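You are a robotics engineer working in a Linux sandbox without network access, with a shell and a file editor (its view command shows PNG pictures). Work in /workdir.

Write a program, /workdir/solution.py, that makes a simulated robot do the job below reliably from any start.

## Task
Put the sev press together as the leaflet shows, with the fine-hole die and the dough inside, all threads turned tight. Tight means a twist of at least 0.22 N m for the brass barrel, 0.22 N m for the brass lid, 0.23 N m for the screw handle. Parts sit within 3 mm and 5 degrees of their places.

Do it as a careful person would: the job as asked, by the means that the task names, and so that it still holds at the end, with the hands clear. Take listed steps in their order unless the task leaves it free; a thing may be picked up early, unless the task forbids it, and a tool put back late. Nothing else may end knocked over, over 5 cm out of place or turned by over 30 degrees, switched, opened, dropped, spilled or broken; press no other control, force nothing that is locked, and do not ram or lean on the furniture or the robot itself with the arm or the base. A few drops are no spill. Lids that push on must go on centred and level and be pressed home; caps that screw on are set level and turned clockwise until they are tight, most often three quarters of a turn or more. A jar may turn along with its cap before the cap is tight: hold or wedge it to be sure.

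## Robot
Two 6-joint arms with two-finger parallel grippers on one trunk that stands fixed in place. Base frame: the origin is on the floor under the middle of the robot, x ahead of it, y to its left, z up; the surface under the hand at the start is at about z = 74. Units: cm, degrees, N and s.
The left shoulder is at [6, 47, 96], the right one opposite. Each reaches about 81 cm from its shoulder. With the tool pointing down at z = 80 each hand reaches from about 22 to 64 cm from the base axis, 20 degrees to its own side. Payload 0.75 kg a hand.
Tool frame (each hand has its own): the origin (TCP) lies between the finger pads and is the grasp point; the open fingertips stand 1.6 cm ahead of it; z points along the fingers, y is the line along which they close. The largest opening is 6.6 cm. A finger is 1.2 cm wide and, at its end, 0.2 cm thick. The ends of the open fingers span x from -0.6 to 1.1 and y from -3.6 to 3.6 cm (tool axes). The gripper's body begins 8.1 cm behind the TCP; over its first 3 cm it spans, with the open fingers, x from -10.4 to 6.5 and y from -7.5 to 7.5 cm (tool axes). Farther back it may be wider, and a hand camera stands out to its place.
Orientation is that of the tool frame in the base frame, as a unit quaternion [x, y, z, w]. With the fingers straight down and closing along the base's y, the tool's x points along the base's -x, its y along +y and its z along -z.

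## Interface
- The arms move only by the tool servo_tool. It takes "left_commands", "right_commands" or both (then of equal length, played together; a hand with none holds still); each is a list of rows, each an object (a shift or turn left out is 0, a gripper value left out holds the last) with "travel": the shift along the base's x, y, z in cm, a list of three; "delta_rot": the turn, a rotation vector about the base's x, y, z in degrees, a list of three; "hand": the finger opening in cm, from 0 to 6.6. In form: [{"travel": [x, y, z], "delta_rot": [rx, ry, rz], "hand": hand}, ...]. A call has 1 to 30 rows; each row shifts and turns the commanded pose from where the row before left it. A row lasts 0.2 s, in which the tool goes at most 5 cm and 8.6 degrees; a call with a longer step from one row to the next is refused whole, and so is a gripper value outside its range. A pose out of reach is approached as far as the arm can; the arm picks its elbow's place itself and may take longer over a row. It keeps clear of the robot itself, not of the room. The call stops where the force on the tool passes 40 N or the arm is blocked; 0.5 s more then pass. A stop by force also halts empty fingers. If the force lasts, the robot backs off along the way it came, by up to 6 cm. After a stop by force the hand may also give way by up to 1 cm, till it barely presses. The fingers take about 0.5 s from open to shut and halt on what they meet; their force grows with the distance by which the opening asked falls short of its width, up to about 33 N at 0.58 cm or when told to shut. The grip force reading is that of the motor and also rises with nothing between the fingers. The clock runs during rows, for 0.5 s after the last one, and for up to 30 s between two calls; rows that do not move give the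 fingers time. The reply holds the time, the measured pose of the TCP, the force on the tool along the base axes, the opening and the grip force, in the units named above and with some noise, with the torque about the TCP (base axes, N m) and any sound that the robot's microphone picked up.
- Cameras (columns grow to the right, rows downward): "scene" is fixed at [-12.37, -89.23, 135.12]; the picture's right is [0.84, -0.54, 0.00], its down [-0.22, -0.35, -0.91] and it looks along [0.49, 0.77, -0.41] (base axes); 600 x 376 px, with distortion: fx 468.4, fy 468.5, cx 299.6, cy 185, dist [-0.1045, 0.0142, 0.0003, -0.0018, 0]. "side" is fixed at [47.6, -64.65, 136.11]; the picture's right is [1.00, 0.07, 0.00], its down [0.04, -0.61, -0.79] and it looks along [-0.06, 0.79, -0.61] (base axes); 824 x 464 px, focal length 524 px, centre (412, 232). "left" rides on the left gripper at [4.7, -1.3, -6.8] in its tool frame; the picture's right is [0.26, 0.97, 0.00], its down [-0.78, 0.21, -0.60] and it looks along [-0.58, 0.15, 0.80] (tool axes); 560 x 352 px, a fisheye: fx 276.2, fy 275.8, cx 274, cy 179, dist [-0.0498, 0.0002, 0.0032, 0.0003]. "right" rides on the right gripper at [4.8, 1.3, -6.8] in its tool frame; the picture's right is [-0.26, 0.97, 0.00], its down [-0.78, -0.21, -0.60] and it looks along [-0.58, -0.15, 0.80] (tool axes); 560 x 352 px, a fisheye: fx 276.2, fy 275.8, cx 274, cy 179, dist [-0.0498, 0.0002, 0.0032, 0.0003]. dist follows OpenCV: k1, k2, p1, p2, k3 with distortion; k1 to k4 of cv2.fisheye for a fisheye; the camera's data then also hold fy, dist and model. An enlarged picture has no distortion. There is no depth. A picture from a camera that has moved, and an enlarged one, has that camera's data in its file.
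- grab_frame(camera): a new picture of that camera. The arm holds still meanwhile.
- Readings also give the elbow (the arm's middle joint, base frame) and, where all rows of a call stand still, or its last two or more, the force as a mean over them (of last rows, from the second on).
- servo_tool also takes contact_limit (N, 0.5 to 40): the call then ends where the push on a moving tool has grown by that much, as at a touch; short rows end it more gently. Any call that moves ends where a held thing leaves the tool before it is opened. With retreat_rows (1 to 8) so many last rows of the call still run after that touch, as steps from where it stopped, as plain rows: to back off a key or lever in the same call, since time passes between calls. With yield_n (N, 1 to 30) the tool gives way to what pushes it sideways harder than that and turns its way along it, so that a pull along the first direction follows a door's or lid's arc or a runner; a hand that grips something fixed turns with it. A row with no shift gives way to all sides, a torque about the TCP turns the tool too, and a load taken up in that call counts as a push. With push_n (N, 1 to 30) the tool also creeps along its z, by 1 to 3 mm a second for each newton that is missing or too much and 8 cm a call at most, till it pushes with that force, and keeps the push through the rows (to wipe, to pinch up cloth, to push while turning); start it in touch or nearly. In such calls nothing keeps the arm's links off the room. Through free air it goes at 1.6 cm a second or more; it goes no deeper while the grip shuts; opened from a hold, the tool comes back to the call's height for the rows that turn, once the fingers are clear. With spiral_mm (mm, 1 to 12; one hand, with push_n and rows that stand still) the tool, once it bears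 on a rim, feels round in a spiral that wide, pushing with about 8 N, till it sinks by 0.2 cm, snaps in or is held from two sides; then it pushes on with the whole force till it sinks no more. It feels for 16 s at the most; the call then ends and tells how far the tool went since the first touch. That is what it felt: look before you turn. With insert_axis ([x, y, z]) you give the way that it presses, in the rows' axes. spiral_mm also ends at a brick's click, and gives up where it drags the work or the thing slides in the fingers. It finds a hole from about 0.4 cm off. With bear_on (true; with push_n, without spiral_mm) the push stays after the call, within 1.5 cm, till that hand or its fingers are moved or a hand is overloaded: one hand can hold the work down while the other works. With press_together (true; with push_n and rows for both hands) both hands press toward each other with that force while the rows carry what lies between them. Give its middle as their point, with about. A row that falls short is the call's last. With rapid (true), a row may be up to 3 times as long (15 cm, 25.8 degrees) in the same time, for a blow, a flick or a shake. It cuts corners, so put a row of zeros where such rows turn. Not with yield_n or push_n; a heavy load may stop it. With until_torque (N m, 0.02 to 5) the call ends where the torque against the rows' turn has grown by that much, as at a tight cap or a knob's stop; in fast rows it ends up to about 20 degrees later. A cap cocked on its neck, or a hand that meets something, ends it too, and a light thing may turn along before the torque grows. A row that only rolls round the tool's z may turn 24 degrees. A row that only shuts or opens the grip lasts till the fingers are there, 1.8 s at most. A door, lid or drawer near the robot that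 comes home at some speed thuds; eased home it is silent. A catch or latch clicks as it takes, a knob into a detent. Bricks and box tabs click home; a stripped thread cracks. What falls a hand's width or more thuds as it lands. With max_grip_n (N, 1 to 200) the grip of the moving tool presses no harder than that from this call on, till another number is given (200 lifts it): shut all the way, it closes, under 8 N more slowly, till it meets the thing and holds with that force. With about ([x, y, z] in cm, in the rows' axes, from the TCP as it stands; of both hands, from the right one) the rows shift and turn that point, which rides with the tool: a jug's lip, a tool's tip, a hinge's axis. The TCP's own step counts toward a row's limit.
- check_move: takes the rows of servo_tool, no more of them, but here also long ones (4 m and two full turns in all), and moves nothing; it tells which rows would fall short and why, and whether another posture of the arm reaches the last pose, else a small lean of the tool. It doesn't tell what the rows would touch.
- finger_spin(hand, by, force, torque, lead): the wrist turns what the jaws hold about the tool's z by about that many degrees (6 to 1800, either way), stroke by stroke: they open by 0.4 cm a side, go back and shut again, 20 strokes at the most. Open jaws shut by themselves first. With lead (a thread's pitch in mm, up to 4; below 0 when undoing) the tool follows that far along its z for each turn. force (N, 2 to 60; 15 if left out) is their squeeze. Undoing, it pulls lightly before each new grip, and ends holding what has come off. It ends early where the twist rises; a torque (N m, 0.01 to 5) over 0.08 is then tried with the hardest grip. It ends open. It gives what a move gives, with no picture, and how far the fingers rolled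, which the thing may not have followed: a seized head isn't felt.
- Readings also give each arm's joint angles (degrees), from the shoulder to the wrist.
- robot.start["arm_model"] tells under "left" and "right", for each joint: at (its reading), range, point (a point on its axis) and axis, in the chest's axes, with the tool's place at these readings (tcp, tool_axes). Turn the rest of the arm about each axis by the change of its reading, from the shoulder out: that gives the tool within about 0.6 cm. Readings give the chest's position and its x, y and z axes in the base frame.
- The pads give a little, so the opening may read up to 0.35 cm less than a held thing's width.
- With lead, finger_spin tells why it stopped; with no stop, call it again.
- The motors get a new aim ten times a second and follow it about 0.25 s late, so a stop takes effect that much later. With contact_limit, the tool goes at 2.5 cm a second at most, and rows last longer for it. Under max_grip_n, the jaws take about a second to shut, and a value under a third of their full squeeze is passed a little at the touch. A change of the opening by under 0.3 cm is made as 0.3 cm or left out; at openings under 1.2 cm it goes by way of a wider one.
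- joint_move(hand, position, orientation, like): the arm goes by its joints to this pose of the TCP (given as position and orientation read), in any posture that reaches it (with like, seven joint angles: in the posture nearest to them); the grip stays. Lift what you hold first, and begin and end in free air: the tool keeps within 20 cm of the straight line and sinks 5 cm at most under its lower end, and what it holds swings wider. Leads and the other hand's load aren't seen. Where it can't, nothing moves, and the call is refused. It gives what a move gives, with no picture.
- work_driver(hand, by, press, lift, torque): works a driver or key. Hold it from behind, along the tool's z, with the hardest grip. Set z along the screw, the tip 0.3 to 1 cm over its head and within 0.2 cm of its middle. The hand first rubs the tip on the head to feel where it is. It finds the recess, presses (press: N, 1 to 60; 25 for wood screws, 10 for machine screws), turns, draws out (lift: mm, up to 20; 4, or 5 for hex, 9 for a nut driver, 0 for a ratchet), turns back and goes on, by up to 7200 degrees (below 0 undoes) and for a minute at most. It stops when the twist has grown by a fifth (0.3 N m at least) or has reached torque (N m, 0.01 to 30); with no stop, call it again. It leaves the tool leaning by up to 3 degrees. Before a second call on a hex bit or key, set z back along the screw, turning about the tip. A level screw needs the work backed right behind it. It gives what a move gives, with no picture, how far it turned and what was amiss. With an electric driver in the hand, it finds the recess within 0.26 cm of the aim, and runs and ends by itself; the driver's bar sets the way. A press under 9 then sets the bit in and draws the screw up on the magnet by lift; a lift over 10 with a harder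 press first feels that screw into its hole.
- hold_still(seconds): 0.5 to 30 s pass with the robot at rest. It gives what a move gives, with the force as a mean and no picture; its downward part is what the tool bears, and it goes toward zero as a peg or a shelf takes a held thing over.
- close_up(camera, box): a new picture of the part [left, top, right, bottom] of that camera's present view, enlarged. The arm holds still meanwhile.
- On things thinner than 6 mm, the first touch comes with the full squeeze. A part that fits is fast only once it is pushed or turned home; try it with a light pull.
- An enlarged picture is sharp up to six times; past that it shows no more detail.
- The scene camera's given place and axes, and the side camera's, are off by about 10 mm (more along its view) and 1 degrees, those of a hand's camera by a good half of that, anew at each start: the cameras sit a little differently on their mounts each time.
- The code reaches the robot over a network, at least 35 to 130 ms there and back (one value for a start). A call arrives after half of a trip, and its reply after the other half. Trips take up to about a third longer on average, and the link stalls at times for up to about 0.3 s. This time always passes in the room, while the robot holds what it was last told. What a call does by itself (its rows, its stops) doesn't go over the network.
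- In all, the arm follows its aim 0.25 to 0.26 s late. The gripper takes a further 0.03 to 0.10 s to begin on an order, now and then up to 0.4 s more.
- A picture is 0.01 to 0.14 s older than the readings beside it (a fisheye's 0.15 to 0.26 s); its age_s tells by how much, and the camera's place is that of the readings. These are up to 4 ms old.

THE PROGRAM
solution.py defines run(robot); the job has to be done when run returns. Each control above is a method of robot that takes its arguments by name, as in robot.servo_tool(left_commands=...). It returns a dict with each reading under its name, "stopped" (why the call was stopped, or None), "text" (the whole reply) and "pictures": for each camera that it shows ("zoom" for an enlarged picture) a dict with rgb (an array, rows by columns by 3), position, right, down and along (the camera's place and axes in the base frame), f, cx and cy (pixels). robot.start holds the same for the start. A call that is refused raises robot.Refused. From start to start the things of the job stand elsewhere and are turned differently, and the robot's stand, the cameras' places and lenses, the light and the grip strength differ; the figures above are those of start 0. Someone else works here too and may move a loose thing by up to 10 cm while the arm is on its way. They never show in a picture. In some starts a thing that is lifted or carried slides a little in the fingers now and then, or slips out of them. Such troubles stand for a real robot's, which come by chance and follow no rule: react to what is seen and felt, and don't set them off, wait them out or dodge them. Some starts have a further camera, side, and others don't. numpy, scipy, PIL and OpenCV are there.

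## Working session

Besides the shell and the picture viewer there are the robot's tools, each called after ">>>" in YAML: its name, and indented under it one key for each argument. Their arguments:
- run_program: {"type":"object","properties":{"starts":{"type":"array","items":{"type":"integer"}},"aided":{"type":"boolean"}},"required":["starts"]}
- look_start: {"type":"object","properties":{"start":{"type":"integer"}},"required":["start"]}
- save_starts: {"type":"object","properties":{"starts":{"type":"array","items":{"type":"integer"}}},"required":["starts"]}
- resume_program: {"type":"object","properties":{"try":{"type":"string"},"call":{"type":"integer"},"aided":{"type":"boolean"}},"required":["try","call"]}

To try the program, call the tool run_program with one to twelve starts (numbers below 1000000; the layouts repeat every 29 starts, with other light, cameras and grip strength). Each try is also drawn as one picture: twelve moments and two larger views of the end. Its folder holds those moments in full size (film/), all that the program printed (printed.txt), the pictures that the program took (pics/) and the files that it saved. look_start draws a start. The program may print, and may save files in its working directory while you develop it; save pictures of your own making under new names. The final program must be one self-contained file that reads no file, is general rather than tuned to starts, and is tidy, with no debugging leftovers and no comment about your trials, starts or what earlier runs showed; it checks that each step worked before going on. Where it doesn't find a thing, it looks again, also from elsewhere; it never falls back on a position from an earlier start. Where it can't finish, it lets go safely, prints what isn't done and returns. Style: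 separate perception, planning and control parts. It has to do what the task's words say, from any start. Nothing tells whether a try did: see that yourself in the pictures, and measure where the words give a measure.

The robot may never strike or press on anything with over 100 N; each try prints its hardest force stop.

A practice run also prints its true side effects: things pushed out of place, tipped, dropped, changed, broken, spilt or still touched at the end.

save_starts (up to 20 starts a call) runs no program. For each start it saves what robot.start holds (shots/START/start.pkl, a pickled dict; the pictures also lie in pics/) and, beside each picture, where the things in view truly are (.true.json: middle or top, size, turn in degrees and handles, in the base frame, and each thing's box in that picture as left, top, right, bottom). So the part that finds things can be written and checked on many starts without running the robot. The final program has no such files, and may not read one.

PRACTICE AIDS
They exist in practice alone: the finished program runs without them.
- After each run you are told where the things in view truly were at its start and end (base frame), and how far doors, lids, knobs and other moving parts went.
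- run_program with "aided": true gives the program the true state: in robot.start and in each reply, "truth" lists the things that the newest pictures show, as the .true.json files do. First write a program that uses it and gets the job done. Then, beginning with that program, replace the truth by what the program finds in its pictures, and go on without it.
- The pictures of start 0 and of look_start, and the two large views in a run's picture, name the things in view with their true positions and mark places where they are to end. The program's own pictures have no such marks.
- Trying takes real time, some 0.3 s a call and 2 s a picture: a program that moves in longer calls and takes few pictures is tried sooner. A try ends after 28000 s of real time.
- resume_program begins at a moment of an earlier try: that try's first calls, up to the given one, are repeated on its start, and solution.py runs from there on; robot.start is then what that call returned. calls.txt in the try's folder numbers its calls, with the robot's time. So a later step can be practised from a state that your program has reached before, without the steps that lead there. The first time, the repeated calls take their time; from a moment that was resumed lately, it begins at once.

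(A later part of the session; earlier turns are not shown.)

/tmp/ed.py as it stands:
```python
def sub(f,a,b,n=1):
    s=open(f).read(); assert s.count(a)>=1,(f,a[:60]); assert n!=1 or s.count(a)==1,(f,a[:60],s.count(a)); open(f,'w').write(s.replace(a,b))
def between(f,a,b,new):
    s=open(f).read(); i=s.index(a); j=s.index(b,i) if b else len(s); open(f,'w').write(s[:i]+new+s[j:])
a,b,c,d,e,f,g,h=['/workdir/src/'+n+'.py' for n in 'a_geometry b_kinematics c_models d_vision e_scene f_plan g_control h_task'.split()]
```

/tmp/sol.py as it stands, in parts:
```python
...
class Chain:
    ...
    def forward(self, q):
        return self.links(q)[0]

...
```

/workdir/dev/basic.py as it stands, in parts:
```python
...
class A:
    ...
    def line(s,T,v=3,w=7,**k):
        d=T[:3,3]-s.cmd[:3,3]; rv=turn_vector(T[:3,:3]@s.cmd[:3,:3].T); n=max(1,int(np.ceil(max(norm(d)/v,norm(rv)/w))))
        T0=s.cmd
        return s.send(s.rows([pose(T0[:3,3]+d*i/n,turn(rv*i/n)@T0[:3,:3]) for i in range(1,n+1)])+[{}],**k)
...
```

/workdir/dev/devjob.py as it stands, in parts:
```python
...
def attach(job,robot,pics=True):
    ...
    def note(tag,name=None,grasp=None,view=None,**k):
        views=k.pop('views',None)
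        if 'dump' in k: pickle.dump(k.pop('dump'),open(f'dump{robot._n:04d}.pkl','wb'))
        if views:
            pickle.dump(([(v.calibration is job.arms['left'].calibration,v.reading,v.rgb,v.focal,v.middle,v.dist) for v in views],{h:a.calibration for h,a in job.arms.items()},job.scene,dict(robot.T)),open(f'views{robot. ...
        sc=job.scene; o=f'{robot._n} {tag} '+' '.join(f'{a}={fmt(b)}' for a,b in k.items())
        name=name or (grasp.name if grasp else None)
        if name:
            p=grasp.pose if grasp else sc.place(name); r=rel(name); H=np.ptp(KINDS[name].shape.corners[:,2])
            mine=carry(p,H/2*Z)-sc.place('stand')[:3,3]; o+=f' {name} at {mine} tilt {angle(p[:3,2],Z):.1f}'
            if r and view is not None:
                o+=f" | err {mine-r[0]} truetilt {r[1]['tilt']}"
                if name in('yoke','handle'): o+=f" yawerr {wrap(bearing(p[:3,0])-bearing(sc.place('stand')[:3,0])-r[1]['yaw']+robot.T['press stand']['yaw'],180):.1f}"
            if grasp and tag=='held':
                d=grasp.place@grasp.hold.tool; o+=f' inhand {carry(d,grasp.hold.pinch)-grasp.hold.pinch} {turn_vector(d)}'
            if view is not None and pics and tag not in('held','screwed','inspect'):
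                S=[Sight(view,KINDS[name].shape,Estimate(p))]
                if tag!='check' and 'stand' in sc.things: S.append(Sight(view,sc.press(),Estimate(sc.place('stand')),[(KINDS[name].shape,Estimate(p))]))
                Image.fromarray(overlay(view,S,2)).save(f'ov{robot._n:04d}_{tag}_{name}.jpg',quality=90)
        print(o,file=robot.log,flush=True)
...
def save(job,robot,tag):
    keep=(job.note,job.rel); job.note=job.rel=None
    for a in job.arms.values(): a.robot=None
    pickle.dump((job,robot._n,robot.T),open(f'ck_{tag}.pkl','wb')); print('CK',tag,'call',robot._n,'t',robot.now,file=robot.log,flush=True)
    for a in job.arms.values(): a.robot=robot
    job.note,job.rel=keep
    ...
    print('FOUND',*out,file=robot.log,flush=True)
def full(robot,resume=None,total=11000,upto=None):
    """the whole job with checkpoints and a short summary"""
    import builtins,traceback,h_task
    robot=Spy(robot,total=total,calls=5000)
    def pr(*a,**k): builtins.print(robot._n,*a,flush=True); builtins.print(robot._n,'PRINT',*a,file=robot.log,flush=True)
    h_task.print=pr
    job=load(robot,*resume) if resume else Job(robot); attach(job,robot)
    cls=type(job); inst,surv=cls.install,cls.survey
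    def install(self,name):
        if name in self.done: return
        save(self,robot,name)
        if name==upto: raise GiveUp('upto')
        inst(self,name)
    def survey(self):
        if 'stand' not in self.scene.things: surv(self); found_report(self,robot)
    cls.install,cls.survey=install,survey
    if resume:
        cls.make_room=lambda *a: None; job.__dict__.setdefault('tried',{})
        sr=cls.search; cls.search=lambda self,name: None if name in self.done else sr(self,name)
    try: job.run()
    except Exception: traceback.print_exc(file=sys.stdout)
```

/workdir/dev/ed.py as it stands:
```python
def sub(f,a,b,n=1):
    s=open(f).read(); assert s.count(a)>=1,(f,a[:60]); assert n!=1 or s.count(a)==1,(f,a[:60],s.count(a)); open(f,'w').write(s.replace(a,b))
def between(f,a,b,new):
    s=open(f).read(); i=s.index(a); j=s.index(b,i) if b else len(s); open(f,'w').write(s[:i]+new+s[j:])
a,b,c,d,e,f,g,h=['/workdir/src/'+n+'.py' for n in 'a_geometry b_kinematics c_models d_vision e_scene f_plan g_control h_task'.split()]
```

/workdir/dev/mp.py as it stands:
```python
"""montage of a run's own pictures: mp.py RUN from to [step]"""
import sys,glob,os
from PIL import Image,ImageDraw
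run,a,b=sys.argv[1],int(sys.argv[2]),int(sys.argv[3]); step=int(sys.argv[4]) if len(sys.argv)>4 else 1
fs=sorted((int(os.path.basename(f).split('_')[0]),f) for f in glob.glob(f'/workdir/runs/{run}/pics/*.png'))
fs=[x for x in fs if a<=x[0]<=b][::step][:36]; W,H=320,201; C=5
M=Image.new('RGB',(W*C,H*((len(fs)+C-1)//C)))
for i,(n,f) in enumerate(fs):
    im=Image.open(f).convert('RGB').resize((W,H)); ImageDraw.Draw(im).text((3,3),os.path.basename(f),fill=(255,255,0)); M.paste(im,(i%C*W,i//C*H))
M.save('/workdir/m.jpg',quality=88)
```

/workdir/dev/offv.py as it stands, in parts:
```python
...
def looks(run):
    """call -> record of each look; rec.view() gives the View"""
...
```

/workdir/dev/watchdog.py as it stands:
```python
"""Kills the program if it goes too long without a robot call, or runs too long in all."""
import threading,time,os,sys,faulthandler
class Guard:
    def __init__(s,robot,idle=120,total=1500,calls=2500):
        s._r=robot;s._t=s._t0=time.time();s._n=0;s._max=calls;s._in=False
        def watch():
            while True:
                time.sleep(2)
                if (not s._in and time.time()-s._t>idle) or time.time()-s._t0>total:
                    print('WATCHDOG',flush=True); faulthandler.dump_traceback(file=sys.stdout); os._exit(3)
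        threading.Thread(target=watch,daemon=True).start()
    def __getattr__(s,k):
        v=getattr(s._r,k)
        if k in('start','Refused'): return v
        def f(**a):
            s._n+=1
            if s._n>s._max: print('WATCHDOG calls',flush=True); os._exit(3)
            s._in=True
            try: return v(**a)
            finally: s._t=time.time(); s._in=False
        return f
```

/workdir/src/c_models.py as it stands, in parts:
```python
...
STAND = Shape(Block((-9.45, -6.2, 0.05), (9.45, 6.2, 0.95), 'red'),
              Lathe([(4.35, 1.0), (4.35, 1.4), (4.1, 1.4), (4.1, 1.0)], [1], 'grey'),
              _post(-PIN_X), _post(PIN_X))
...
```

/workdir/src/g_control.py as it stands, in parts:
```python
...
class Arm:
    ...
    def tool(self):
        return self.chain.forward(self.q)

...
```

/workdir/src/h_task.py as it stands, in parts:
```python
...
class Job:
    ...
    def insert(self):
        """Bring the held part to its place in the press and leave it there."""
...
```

View /workdir/m.jpg

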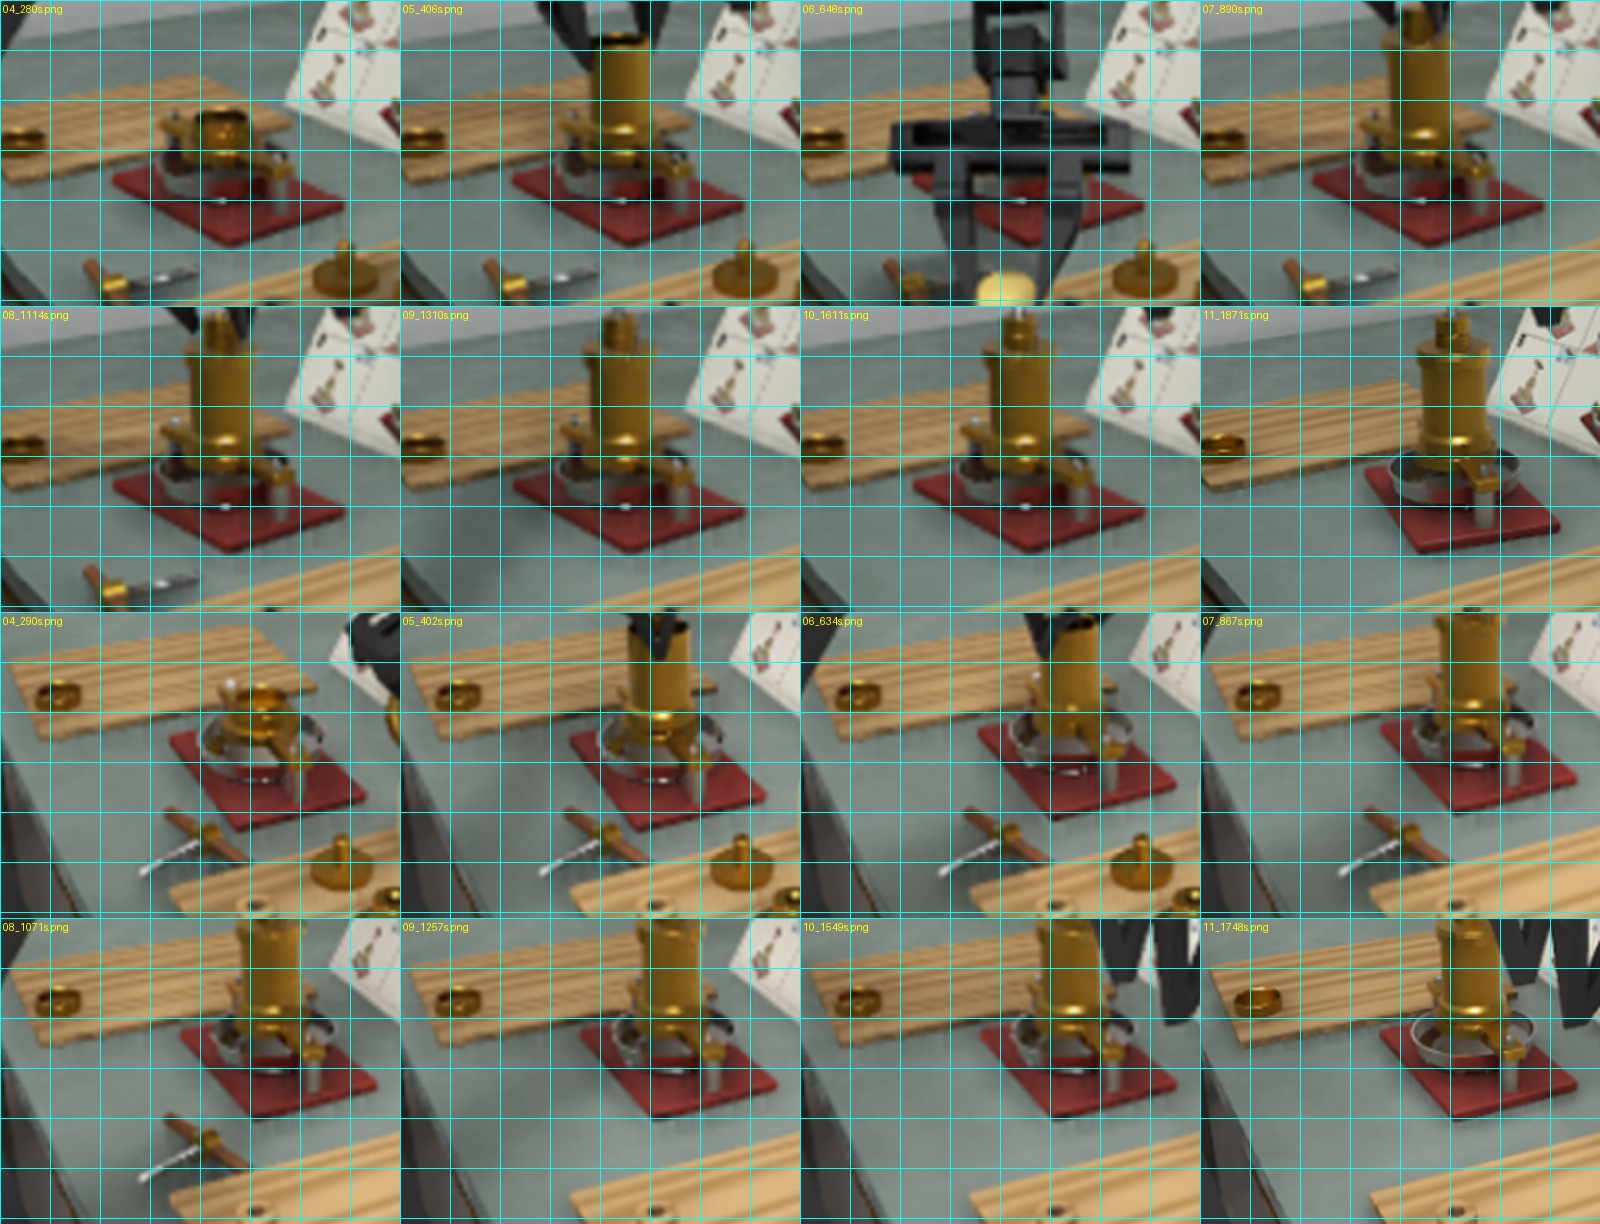

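```bash
cd /workdir && python dev/mp.py 045_start149 993 1130 && cp m.jpg m2.jpg && awk '$2>330 && $2<720' runs/045_start143/calls.txt | awk '{printf "%s:%s:%s ", $1,$2,substr($4,1,1)}' | fold -w 200; echo; sed -n '/def grip_screwed/,/def screw/p' src/h_task.py; ls runs/045_start143/pics | grep png | sort -n | sed -n 50,85p | tr '\n' ' '
```

```text
209:339.6:s 210:340.4:s 211:341.4:s 212:342.1:s 213:343.5:s 214:345.3:s 215:349.0:s 216:352.6:s 217:352.7:g 218:354.8:s 219:355.6:s 220:356.3:s 221:357.1:s 222:357.9:s 223:358.6:s 224:359.4:s 225:360.
3:s 226:361.7:s 227:362.5:s 228:372.9:s 229:373.8:s 230:375.0:s 231:375.8:s 232:376.8:s 233:378.3:s 234:382.0:s 235:385.6:s 236:385.7:g 237:387.8:s 238:388.6:s 239:389.4:s 240:390.1:s 241:390.9:s 242:
391.7:s 243:392.5:s 244:393.3:s 245:394.8:s 246:395.5:s 247:401.5:s 248:402.3:s 249:403.9:s 250:404.6:s 251:406.0:s 252:407.6:s 253:411.3:s 254:414.8:s 255:414.9:g 256:417.1:s 257:418.5:s 258:419.3:s 
259:428.5:s 260:429.2:s 261:430.8:s 262:431.6:s 263:433.0:s 264:434.6:s 265:438.2:s 266:441.8:s 267:441.9:g 268:444.0:s 269:444.8:s 270:446.2:s 271:447.0:s 272:457.4:s 273:458.2:s 274:459.3:s 275:460.
1:s 276:461.3:s 277:463.0:s 278:466.6:s 279:470.2:s 280:470.3:g 281:472.3:s 282:473.1:s 283:473.9:s 284:475.4:s 285:476.2:s 286:483.3:s 287:484.1:s 288:485.3:s 289:486.1:s 290:487.6:s 291:489.2:s 292:
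492.9:s 293:496.5:s 294:496.6:g 295:498.8:s 296:499.5:s 297:500.3:s 298:501.8:s 299:502.6:s 300:510.0:s 301:510.8:s 302:515.0:s 303:515.8:s 304:522.5:s 305:523.3:s 306:524.2:s 307:525.8:s 308:529.7:s 
309:533.4:s 310:533.5:g 311:535.7:s 312:536.5:s 313:538.0:s 314:538.7:s 315:540.0:s 316:540.7:s 317:547.7:s 318:548.6:s 319:549.7:s 320:550.5:s 321:551.7:s 322:553.5:s 323:556.9:s 324:557.0:g 325:560.
7:s 326:561.5:s 327:562.2:s 328:563.0:s 329:563.8:s 330:564.6:s 331:565.3:s 332:566.1:s 333:567.2:s 334:568.0:s 335:576.1:s 336:576.9:s 337:577.7:s 338:579.5:s 339:581.3:s 340:583.7:s 341:583.8:g 342:
586.1:s 343:586.9:s 344:588.4:s 345:589.2:s 346:590.6:s 347:591.6:s 348:592.7:s 349:593.4:s 350:601.2:s 351:602.0:s 352:603.0:s 353:603.8:s 354:611.6:s 355:612.4:s 356:613.6:s 357:615.4:s 358:620.4:s 
359:620.5:g 360:624.4:s 361:625.2:s 362:626.1:s 363:626.9:s 364:627.7:s 365:628.7:s 366:630.2:s 367:631.9:s 368:632.0:g 369:634.1:s 370:634.9:s 371:635.7:s 372:636.5:s 373:637.2:s 374:638.0:s 375:638.
8:s 376:639.5:s 377:641.0:s 378:641.8:s 379:642.8:s 380:643.7:s 381:652.8:s 382:654.6:s 383:655.8:s 384:657.6:s 385:660.6:s 386:660.7:g 387:664.4:s 388:665.2:s 389:666.1:s 390:666.8:s 391:667.7:s 392:
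668.5:s 393:669.3:s 394:670.0:s 395:671.5:s 396:672.4:s 397:673.5:s 398:674.2:s 399:684.4:s 400:685.2:s 401:686.0:s 402:686.8:s 403:688.6:s 404:690.8:s 405:690.9:g 406:696.9:s 407:697.6:s 408:697.7:g 
409:699.7:s 410:699.8:g 411:701.5:s 412:704.0:s 413:705.6:s 414:705.7:g 415:711.0:s 416:715.9:s 
    def grip_screwed(self, name, move):
        arm, scene = self.arms[move.side], self.scene
        self.travel(arm, arm.chain.solve(move.tool @ pose(-BACK_OFF * Z)), self.terrain())
        if abs(arm.opening - move.hold.opening) > 0.3:
            arm.grip(move.hold.opening)
        tool = inverse(scene.place(name)) @ move.tool
        view = arm.look()
        seen = scene.sight_handle(view, 0.6) is not None if name == 'handle' else scene.sight_press(view)
        self.note('screwed', name=name, view=view, score=scene.scores['bar' if name == 'handle' else 'stand'])  # DEV
        if not seen:
            raise Mishap('the press is not where it was')
        goal = scene.place(name) @ tool
        if not arm.glide(goal, 0.3):
            raise Mishap(f'the {name} could not be reached')
        arm.settle(goal, move.hold.pinch, 0.15)
        return self.close_on(name, move.hold)

    def stroke(self, grasp, arc, stops):
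        """Turn a screwed part clockwise with one grip, by the arc at most: quickly till it binds, then slowly against
        the full torque, pressing the stand down. stops counts how often in a row it has bound.
        Gives how far the hand went, and the new count."""
        arm, thread = grasp.arm, grasp.part.thread
        start, axis, gone = arm.tool, self.scene.place(grasp.name)[:3, 3], 0.0
        centring = (axis - carry(start, grasp.hold.pinch)) * [1, 1, 0]
        for _ in range(12):
            if gone > arc - 5 or stops >= TIGHT or not grasp.holding:
                break
            step, torque, push = (2.0, thread.torque, 5) if stops else (7 / (1 - grasp.hold.tilt / 40), FIRST_TOUCH, 2)
            end = min(arc, gone + 27 * step)
            tools = [shifted(turned(shifted(start, centring * np.clip(a / 45, 0, 1)), -a * Z, axis), -a / 360 * thread.pitch * Z)
                     for a in np.linspace(gone, end, int((end - gone) / step) + 2)[1:]]
            arm.relax()
            whole = arm.bear(tools, (-push * Z, grasp.foot), rest=0, until_torque=torque)
            middle = (gone + end) / 2
            went = wrap(-turn_vector(arm.tool @ inverse(start))[2] - middle) + middle - gone
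            self.note('twist', arc=end - gone, went=went, stop=arm.bound, M=arm.torque, F=arm.force, z=carry(arm.tool, grasp.hold.pinch)[2] - TABLE)  # DEV
            gone, stops = gone + went, stops + 1 if arm.bound else stops * (went < 30)
            if not whole and not arm.bound:
                break
        return gone, stops

    def screw(self, name):
202_right.png 210_right.png 215_right.png 219_right.png 233_right.png 235_right.png 248_right.png 269_right.png 289_right.png 302_right.png 316_right.png 331_right.png 348_right.png 363_right.png 381_right.png 400_right.png 409_right.png 428_right.png 448_right.png 451_right.png 453_right.png 458_right.png 466_right.png 470_right.png 474_right.png 490_right.png 493_right.png 495_right.png 500_right.png 508_right.png 510_right.png 516_right.png 531_right.png 534_right.png 537_right.png 542_right.png 
```

View /workdir/m2.jpg

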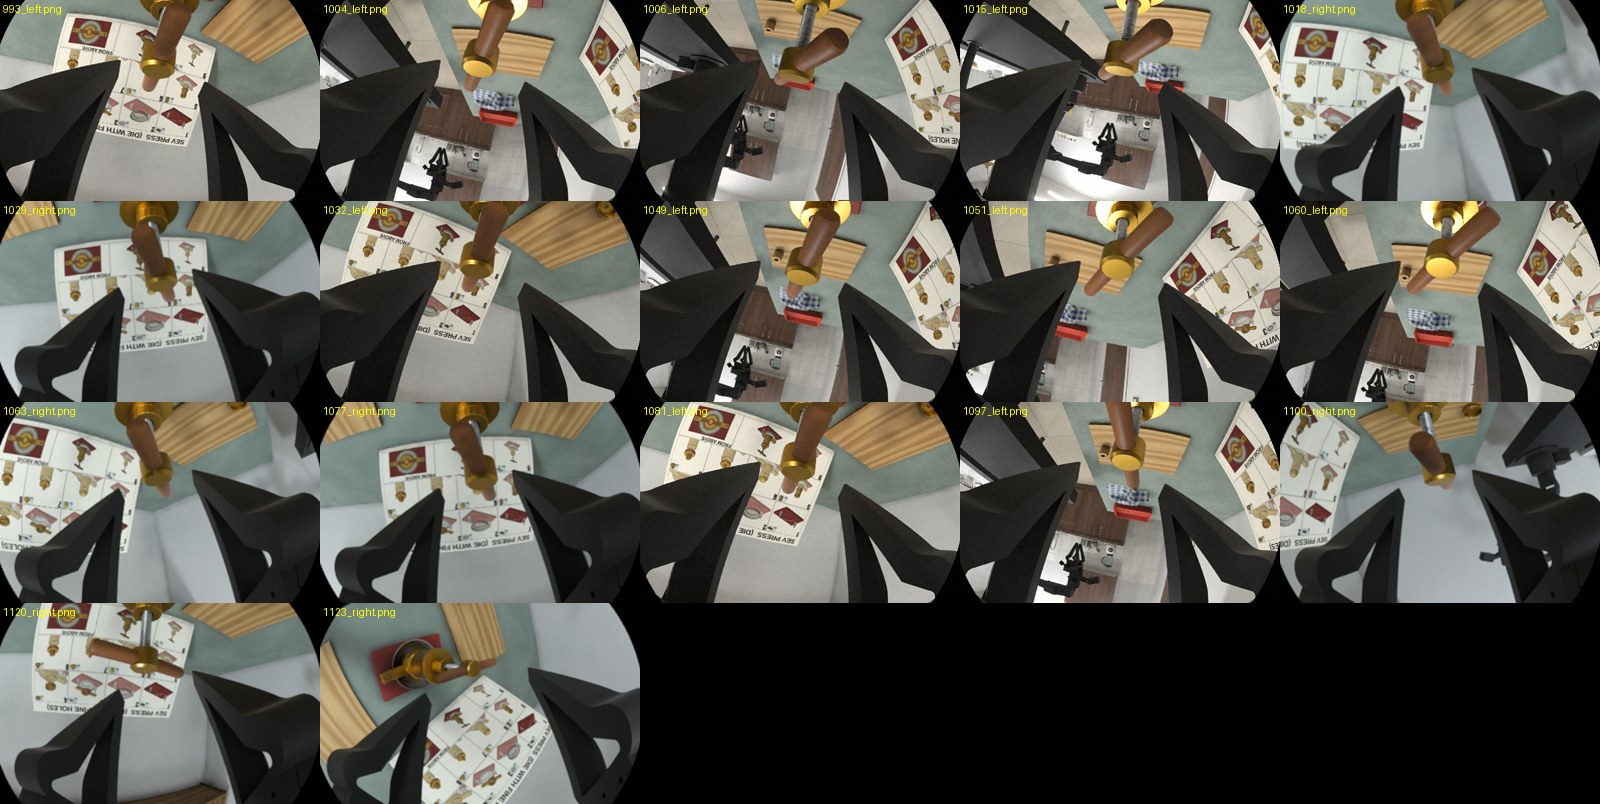

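```bash
cd /workdir && cat src/g_control.py
```

```text
from f_plan import *  # DEV

# ======================================================================================
# Control: one arm, moved along paths of true joint angles.
# ======================================================================================

DEAD_BAND = np.array([0.26, 0.53, 0.38, 0.1, 0.08, 0.24])   # degrees by which a moving joint trails its aim
STIFFNESS = np.array([0.7, 1.8, 2.2, 0.4, 0.7, 0.18])        # N m per degree
WEIGHTS = np.array([1.3, 1.3, 2.2])   # N at the elbow, the wrist and the hand that the motors leave to the joints


def steps_between(poses):
    """The shifts and the rotation vectors from each pose to the next."""
    turns = poses[1:, :3, :3] @ np.swapaxes(poses[:-1, :3, :3], 1, 2)
    return np.diff(poses[:, :3, 3], axis=0), Rotation.from_matrix(turns).as_rotvec(degrees=True)


class Arm:
    def __init__(self, robot, side):
        self.robot, self.side = robot, side
        self.chain = Chain(robot.start, side)
        self.emptied = self.shut = False
        self._read(robot.start)
        mount = inverse(self.chain.forward(self.reading)) @ camera_pose(robot.start['pictures'][side])
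        self.calibration = Calibration(self.chain, mount)
        self.aim, self.way = self.chain.forward(self.reading), np.zeros(6)
        self._note_drift()

    def _read(self, reply):
        """Take in a reply. The coarse joint readings are refined by the reading of the tool's pose."""
        side = self.side
        coarse = np.array(reply[side + '_joint angles'], float)[JOINTS]
        have = self.chain.forward(coarse)
        read = pose(reply[side + '_position'], Rotation.from_quat(reply[side + '_orientation']).as_matrix())
        noise = np.array([0.005] * 3 + [0.05] * 3)
        miss = np.r_[read[:3, 3] - have[:3, 3], turn_vector(read @ inverse(have))] / noise
        rows = self.chain.jacobian(coarse, have[:3, 3]) / noise[:, None]
        self.reading = coarse + np.linalg.solve(rows.T @ rows + np.eye(6) / 0.05 ** 2, rows.T @ miss)
        self.opening = float(reply[side + '_opening'])
        self.force, self.torque = np.array(reply[side + '_contact_force']), np.array(reply[side + '_torque'])
        self.stopped = reply.get('stopped') or ''
        self.bound, self.short = 'torque' in self.stopped, 'out of reach' in reply.get('text', '')
        self.emptied |= 'left the tool' in self.stopped

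    @property
    def q(self):
        return self.reading + self.calibration.offset[:6]

    @property
    def tool(self):
        return self.chain.forward(self.q)

    def look(self):
        picture = self.robot.grab_frame(camera=self.side)['pictures'][self.side]
        return View(picture, self.calibration, self.reading.copy(), self.opening)

    def send(self, aims, rest=1, hand=None, **options):
        """Take the command through these poses, one a row. Tells whether all rows ran."""
        marks = [self.aim]
        for aim in aims:
            start = marks[-1]
            shift, spin = aim[:3, 3] - start[:3, 3], turn_vector(aim @ inverse(start))
            parts = int(max(norm(shift) / 4.8, norm(spin) / 8.4)) + 1
            marks += [pose(start[:3, 3] + s * shift, turn(s * spin) @ start[:3, :3]) for s in np.arange(1, parts + 1) / parts]
        marks += [marks[-1]] * rest
        rows = [{'travel': shift.round(5).tolist(), 'delta_rot': spin.round(5).tolist()}
                for shift, spin in zip(*steps_between(np.array(marks)))]
        if hand is not None:
            rows[0]['hand'] = float(hand)
        for first in range(0, len(rows), 30):
            try:
                self._read(self.robot.servo_tool(**{self.side + '_commands': rows[first:first + 30]}, **options))
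            except self.robot.Refused:
                return False
            self.aim = marks[min(first + 30, len(rows))]
            if self.stopped or (self.short and 'until_torque' in options):
                self.goal, self.way, self.drift = self.q, np.zeros(6), (np.zeros(3), np.eye(3))
                self.aim = self.chain.forward(self.reading) if self.stopped else self._aim_for(self.q)
                return False
        return True

    def _command(self, q):
        """The command under which the joints, sagging under the arm's weight, rest at these true angles."""
        tool, points, axes = self.chain.links(q)
        loads = np.array([points[2], points[3], (points[3] + tool[:3, 3]) / 2])
        levers = (np.cross(loads[:, None] - points, -Z) * axes).sum(-1) / 100
        return self.chain.forward(q - self.calibration.offset[:6] - WEIGHTS @ levers / STIFFNESS)

    def _aim_for(self, q):
        plain, (shift, spin) = self._command(q), self.drift
        return pose(plain[:3, 3] + shift, plain[:3, :3] @ spin)

    def _note_drift(self):
        """In free air: how far the aim is off the tool, beyond what weight and friction explain."""
        plain = self._command(self.q + DEAD_BAND * self.way)
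        self.drift, self.goal = (self.aim[:3, 3] - plain[:3, 3], plain[:3, :3].T @ self.aim[:3, :3]), self.q

    def _lead(self, goals, push=None):
        """The aims that bring the joints to these true angles. In free air, it goes by how far they trail now;
        in touch, by how far they trailed before, and adds what makes the push (a force and its point in the tool)."""
        if push is None:
            self._note_drift()
        aims, turned_at = [], self.goal
        for goal in goals:
            moved = np.abs(goal - turned_at) > 0.06
            self.way = np.where(moved, np.sign(goal - turned_at), self.way)
            turned_at = np.where(moved, goal, turned_at)
            aims.append(self._aim_for(goal + DEAD_BAND * self.way + (0 if push is None else self._bend(goal, *push))))
        self.goal = goals[-1]
        return aims

    def _bend(self, q, force, point):
        """How far the joints give under a force at a point of the tool."""
        lever = np.degrees(self.chain.jacobian(q, carry(self.chain.forward(q), point))[:3]) / 100
        return np.asarray(force) @ lever / STIFFNESS

    def follow(self, path, pace=1.0, push=None, **options):
        """Go along a path of joint angles, easing in and out. A pace of 1 is 17 cm or 35 degrees a second."""
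        path = np.vstack([self.q if push is None else self.goal, path])
        shift, spin = steps_between(self.chain.forward(path))
        spans = np.maximum(np.linalg.norm(shift, axis=1) / 3.4, np.linalg.norm(spin, axis=1) / 7.0) / pace
        times = np.r_[0, np.cumsum(spans + 1e-6)]
        pieces = int(times[-1] / 23) + 1
        for piece in range(pieces):
            count = int(times[-1] / pieces) + 2
            speed = np.minimum(1, np.minimum(np.arange(count) + 1, count - np.arange(count)) / 2)
            at = (piece + np.cumsum(speed) / speed.sum()) * times[-1] / pieces
            goals = np.stack([np.interp(at, times, joint) for joint in path.T], 1)
            if not self.send(self._lead(goals, push), **options):
                return False
        return True

    def glide(self, goal, pace=0.4, **options):
        """Go straight to a pose."""
        path = straight(self.chain, self.tool, goal)
        return path is not None and self.follow(path, pace, **options)

    def rise(self, height):
        """Go straight up, or swing up from the shoulder where the arm is too short for that."""
        path = straight(self.chain, self.tool, shifted(self.tool, height * Z))
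        return self.follow([self.q - height * np.eye(6)[1]] if path is None else path, 0.3)

    def bear(self, tools, push, **options):
        """Aim at these poses, one a row, while touching something."""
        path = self.chain.solve(np.array(tools))
        return bool(np.isfinite(path).all()) and self.send(self._lead(path, push), **options)

    def relax(self):
        """Take all strain off what the hand touches."""
        self.way, self.goal = np.zeros(6), self.q
        return self.send([self._aim_for(self.q)], rest=0)

    def settle(self, goal, point=(0, 0, 0), within=0.1):
        """Work against the joints' friction till the point of the tool stands where it does at the goal pose.
        A joint that moves at all lands a little off, so only those move that are worth it."""
        target, scale = carry(goal, point), 1 / np.array([within, within, 0.2, 0.9, 0.9, 0.9])
        for _ in range(7):
            here = carry(self.tool, point)
            miss = np.r_[target - here, turn_vector(goal @ inverse(self.tool))] * scale
            rows = self.chain.jacobian(self.q, here) * scale[:, None]
            best, least = None, min(0.8 * miss @ miss, miss @ miss - 0.5)
            for moved in itertools.product((0, 1), repeat=6):
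                change = np.linalg.solve((rows * moved).T @ (rows * moved) + 0.1 * np.eye(6), (rows * moved).T @ miss)
                scatter = DEAD_BAND * np.where(change * self.way > 0, 0.25, 0.4) * moved
                left = np.sum((miss - rows @ change) ** 2) + np.sum((rows * scatter) ** 2)
                if left < least:
                    best, least = change, left
            if best is None or not self.send(self._lead([self.q + best]), rest=0):
                break
        self._note_drift()
        return norm((target - carry(self.tool, point))[:2])

    def grip(self, opening, force=200):
        self.emptied, self.shut = False, opening == 0
        return self.send([self.aim], rest=0, hand=opening, max_grip_n=force)
```

```bash
cd /workdir && cp solution.py dev/solution_044.py && python dev/mp.py 045_start143 245 460 && cat dev/devkit.py | head -70; cat dev/sl.py
```

```text
import sys,pickle,time
sys.path.insert(0,'/workdir/src'); sys.path.insert(0,'/workdir/dev')
from watchdog import Guard
import numpy as np
np.set_printoptions(precision=2,suppress=True,linewidth=170)
class Spy(Guard):
    """Guard + prints odd reply text + keeps the truth."""
    def __init__(s,robot,**k):
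        Guard.__init__(s,robot,**k); s.T={}; s._note(robot.start); s.now=0; s.log=open('log.txt','w')
    def _note(s,r):
        for t in r.get('truth',[]) or []: s.T[t['name']]=t
        s.now=r.get('time',getattr(s,'__dict__').get('now',0))
    def __getattr__(s,k):
        f=Guard.__getattr__(s,k)
        if k in('start','Refused'): return f
        def g(**a):
            r=f(**a); s._note(r)
            if k not in('grab_frame','close_up'):
                ls=[l for l in r['text'].split('\n') if l and not l.startswith(('time','left_','right_','chest')) and 'joints allow' not in l]
                if ls: print('   TEXT',s._n,ls,file=s.log,flush=True)
            return r
        return g
"""compact log view: sl.py run part"""
import sys,re
run,part=sys.argv[1:3]; on=False; line=''
for l in open(f'/workdir/runs/{run}/log.txt'):
    l=l.rstrip(); w=l.split()
    if w[0]=='CK': on=w[1]==part or part=='all'; on and print('\n'+l,end=''); continue
    if not on: continue
    g=lambda k:(re.search(k+r'=(\[[^\]]*\]|\([^)]*\)|\S+)',l) or [0,''])[1]
    e=re.search(r'err \[([^\]]*)\] truetilt (\d+)',l); sq=lambda s:re.sub(r'\s+',' ',s).strip()
    t=re.search(r' tilt ([\d.]+)',l)
    E=f' e[{sq(e[1])}] t{float(t[1]):.0f}/{e[2]}' if e else ''
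    if w[0]=='TEXT':
        if 'out of reach' in l: print(' !reach',end='')
        elif 'torque' not in l: print(' !'+l[10:70],end='')
    elif w[1]=='stroke': print(f"\n{w[0]} S {g('side')[0]}{g('tilt')} {g('arc')}+{g('lead')}:",end='')
    elif w[1]=='screwed': print(f" ({g('score')} dz{e[1].split()[2] if e else ''})",end='')
    elif w[1]=='slip': print(f" slip{float(g('slip')):.0f}({g('score')})",end='')
    elif w[1]=='twist': print(f" {float(g('went')):.0f}{'*'*(g('stop')=='True')}",end='')
    elif w[1]=='gripped': print(f" g{g('opening')}",end='')
    elif w[1] in('at','lined'): pass
    elif w[1] in('lowered','wiggled','put'): print(f" {w[1][:3]}{g('height')}",end='')
    elif w[1] in('check','held','press'): print(f" {w[0] if w[1]!='press' else ''}{w[1][0]}{g('score')}{E if w[1]!='held' or 'inh' in sys.argv else ''}",end='')
    elif w[1]=='peek': print(f" PEEK{g('score')} {sq(g('shift'))}{E}",end='')
    elif w[1]=='inspect': print(f"\n{w[0]} insp {g('score')} off{sq(g('off'))} lean{g('lean')}{E}",end='')
    else: print('\n'+l[:110],end='')
print()
```

View /workdir/m.jpg

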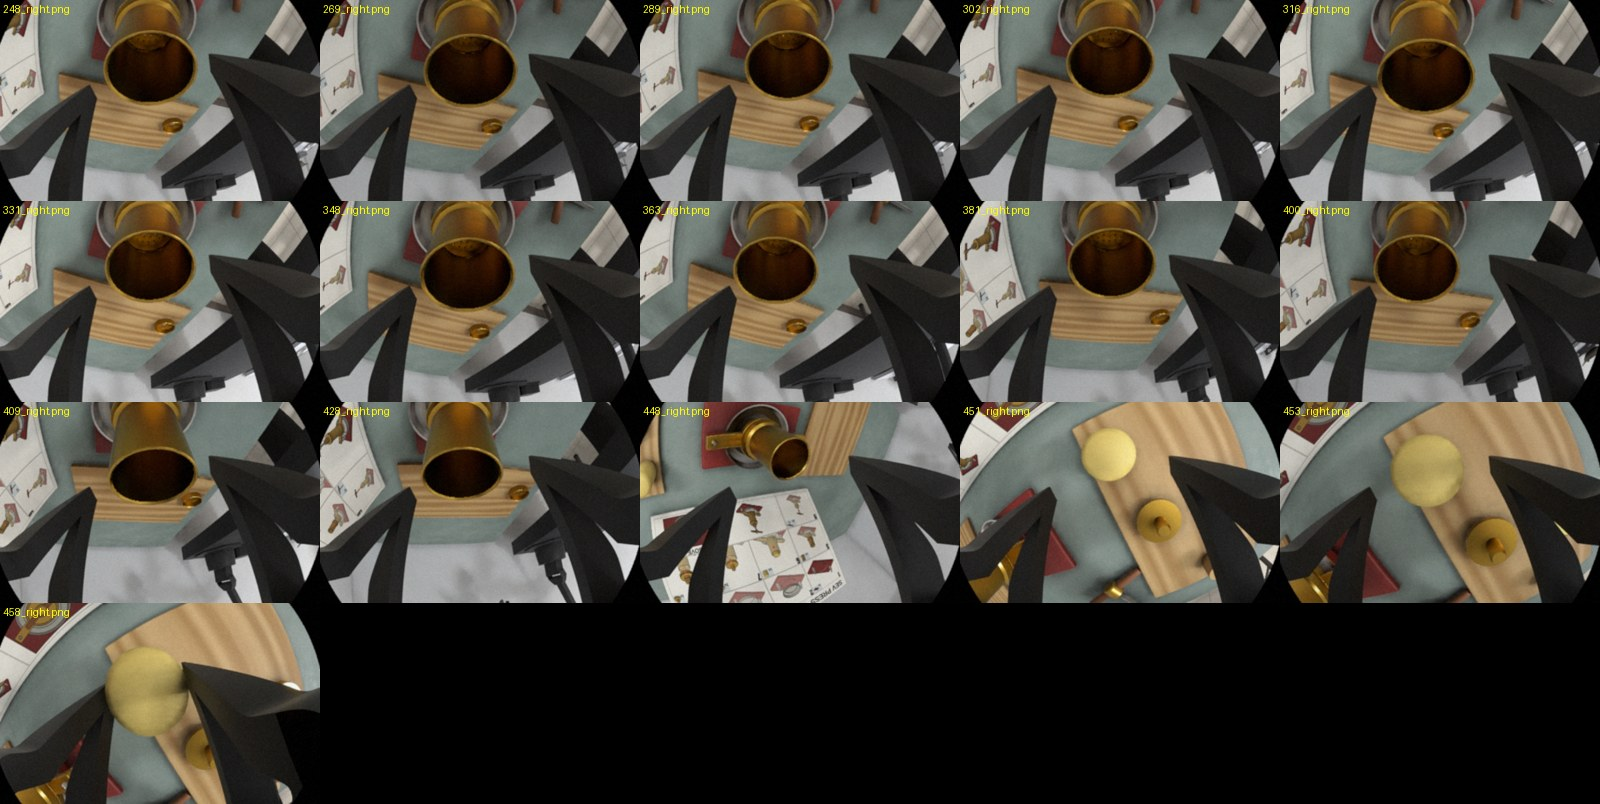

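```bash
cd /workdir && python - <<'E'
from PIL import Image,ImageDraw
import glob,os
fs=sorted(glob.glob('runs/044_start117/film/*.png'))
M=Image.new('RGB',(1600,306*3))
for i,f in enumerate(fs):
    im=Image.open(f).convert('RGB').crop((180,150,350,280)).resize((400,306),Image.LANCZOS)
    d=ImageDraw.Draw(im); d.text((3,3),os.path.basename(f),fill=(255,255,0))
    for x in range(0,400,50): d.line((x,0,x,306),fill=(0,255,255),width=1)
    for y in range(0,306,50): d.line((0,y,400,y),fill=(0,255,255),width=1)
    M.paste(im,(i%4*400,i//4*306))
M.save('m.jpg',quality=90)
E
```

```text
(no output)
```

View /workdir/m.jpg

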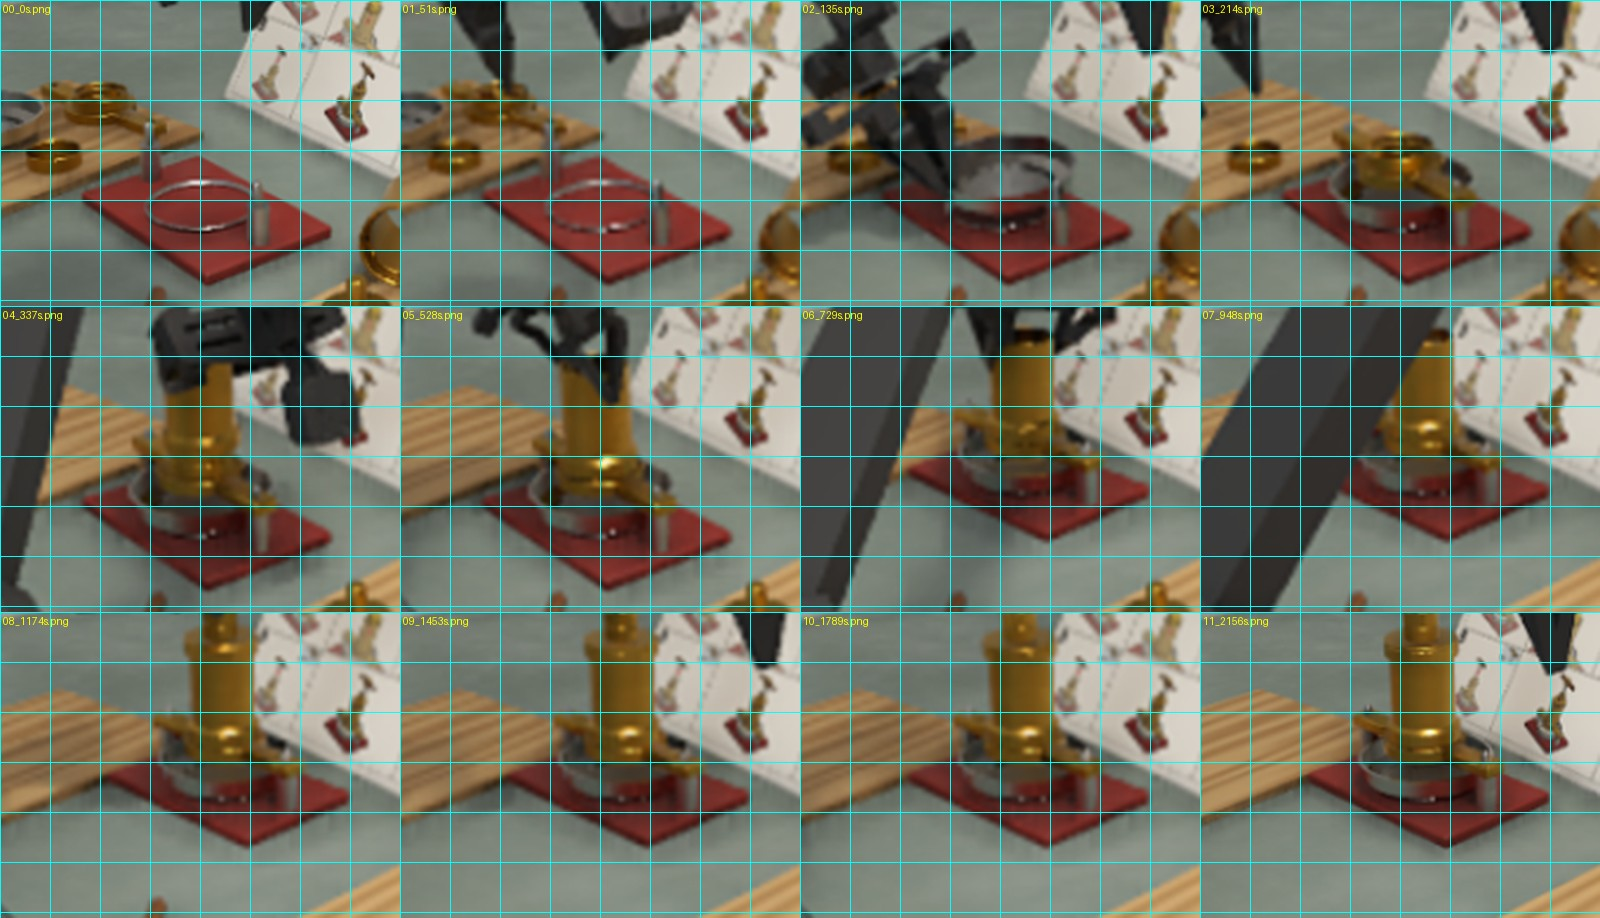

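```bash
cd /workdir && awk '$2>500 && $2<760' runs/044_start117/calls.txt | awk '{printf "%s:%s:%s ", $1,$2,substr($4,1,1)}' | fold -w 200; echo; cd dev && python - <<'E'
from ed import *
j='/workdir/dev/devjob.py'
sub(j,"""        name=name or (grasp.name if grasp else None)
""","""        if tag in('twist','gripped','stroke') and getattr(job,'watch',False):
            robot.grab_frame(camera='scene'); S=robot.T['press stand']; o+=f" STAND {S['centre'][0]} {S['centre'][1]} {S['yaw']} {S['tilt']}"
            if job.active is not None:
                a=job.active; o+=f" q={a.q} aimoff={a.aim[:3,3]-a.chain.forward(a.reading)[:3,3]} tcp={a.tool[:3,3]} drift={a.drift[0]}"
        name=name or (grasp.name if grasp else None)
""")
sub(j,"def full(robot,resume=None,total=11000,upto=None):","def full(robot,resume=None,total=11000,upto=None,watch=False):")
sub(j,"    cls=type(job); inst","    job.watch=watch\n    cls=type(job); inst")
E
cd .. ; cat dev/watchdog.py; timeout 250 python - <<'E'
import sys; sys.path.insert(0,'/workdir/dev')
from offv import *
for d in sorted(glob.glob('/workdir/runs/04[02]_*')+glob.glob('/workdir/runs/03[89]_*')):
    run=d.split('/')[-1]
    try: L=looks(run)
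    except Exception as e: continue
    c=sorted(L); A,B=[L[k].T['press stand'] for k in ([k for k in c if 'press stand' in L[k].T][0],c[-1])]
    print(run,np.round(np.array(B['centre'])-A['centre'],1)[:2],B['yaw']-A['yaw'],end=' | ')
E
```

```text
294:500.8:s 295:501.5:s 296:503.3:s 297:505.1:s 298:510.6:s 299:510.6:g 300:512.5:s 301:513.2:s 302:514.0:s 303:514.9:s 304:515.6:s 305:517.1:s 306:517.9:s 307:528.1:s 308:528.9:s 309:530.4:s 310:531.
3:s 311:532.3:s 312:534.1:s 313:539.5:s 314:539.6:g 315:541.6:s 316:542.4:s 317:543.9:s 318:544.6:s 319:553.2:s 320:554.0:s 321:555.4:s 322:556.1:s 323:558.3:s 324:560.1:s 325:565.5:s 326:565.6:g 327:
567.7:s 328:568.6:s 329:569.5:s 330:570.3:s 331:571.8:s 332:572.6:s 333:582.4:s 334:583.1:s 335:584.7:s 336:585.5:s 337:586.7:s 338:588.5:s 339:593.9:s 340:594.0:g 341:596.1:s 342:597.0:s 343:598.5:s 
344:599.3:s 345:602.2:s 346:602.9:s 347:610.7:s 348:611.5:s 349:613.4:s 350:614.1:s 351:615.3:s 352:617.1:s 353:621.1:s 354:621.2:g 355:624.6:s 356:626.1:s 357:626.9:s 358:627.9:s 359:628.7:s 360:632.
1:s 361:632.9:s 362:639.8:s 363:640.6:s 364:641.8:s 365:643.5:s 366:647.0:s 367:647.1:g 368:650.5:s 369:651.5:s 370:652.3:s 371:653.3:s 372:654.1:s 373:655.9:s 374:656.6:s 375:663.4:s 376:664.2:s 377:
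665.7:s 378:666.9:s 379:668.7:s 380:672.1:s 381:672.2:g 382:675.8:s 383:676.5:s 384:678.0:s 385:678.8:s 386:680.1:s 387:680.9:s 388:689.9:s 389:691.3:s 390:692.3:s 391:693.5:s 392:695.2:s 393:698.3:s 
394:698.4:g 395:702.0:s 396:703.0:s 397:703.7:s 398:704.7:s 399:705.5:s 400:713.9:s 401:714.6:s 402:717.9:s 403:718.8:s 404:720.0:s 405:721.7:s 406:725.2:s 407:725.2:g 408:728.6:s 409:730.1:s 410:730.
9:s 411:737.1:s 412:737.9:s 413:738.7:s 414:740.5:s 415:742.1:s 416:742.1:g 417:747.0:s 418:747.8:s 419:747.9:g 420:749.9:s 421:750.7:s 422:751.5:s 423:751.6:g 424:753.2:s 425:754.0:s 426:756.6:s 427:
758.6:s 428:758.7:g 
"""Kills the program if it goes too long without a robot call, or runs too long in all."""
import threading,time,os,sys,faulthandler
class Guard:
    def __init__(s,robot,idle=120,total=1500,calls=2500):
        s._r=robot;s._t=s._t0=time.time();s._n=0;s._max=calls;s._in=False
        def watch():
            while True:
                time.sleep(2)
                if (not s._in and time.time()-s._t>idle) or time.time()-s._t0>total:
                    print('WATCHDOG',flush=True); faulthandler.dump_traceback(file=sys.stdout); os._exit(3)
        threading.Thread(target=watch,daemon=True).start()
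    def __getattr__(s,k):
        v=getattr(s._r,k)
        if k in('start','Refused'): return v
        def f(**a):
            s._n+=1
            if s._n>s._max: print('WATCHDOG calls',flush=True); os._exit(3)
            s._in=True
            try: return v(**a)
            finally: s._t=time.time(); s._in=False
        return f
038_start1 [0. 0.] 0.0 | 038_start11 [0.  0.1] 0.0 | 038_start12 [0. 0.] 0.0 | 038_start7 [0. 0.] 0.0 | 038_start8 [0. 0.] 0.0 | 039_start13 [0. 0.] 0.0 | 039_start15 [0. 0.] 0.0 | 039_start16 [0. 0.] 0.0 | 039_start20 [0. 0.] -1.0 | 039_start21 [0.  0.2] 0.0 | 039_start26 [0. 0.] 0.0 | 039_start27 [0. 0.] -1.0 | 039_start3 [-0.1  0.1] 0.0 | 040_start10 [0. 0.] 0.0 | 040_start21 [0. 0.] 0.0 | 040_start26 [0.  0.1] 0.0 | 040_start4 [0. 0.] 0.0 | 040_start5 [-0.1  0. ] 0.0 | 040_start6 [0. 0.] -1.0 | 042_start104 [0. 0.] 0.0 | 042_start66 [0. 0.] 0.0 | 042_start78 [0. 0.] -1.0 | 042_start79 [0. 0.] 0.0 | 042_start80 [0. 0.] 0.0 | 042_start81 [0. 0.] 0.0 | 042_start82 [0. 0.] -1.0 | 042_start86 [0. 0.] 0.0 | 
```

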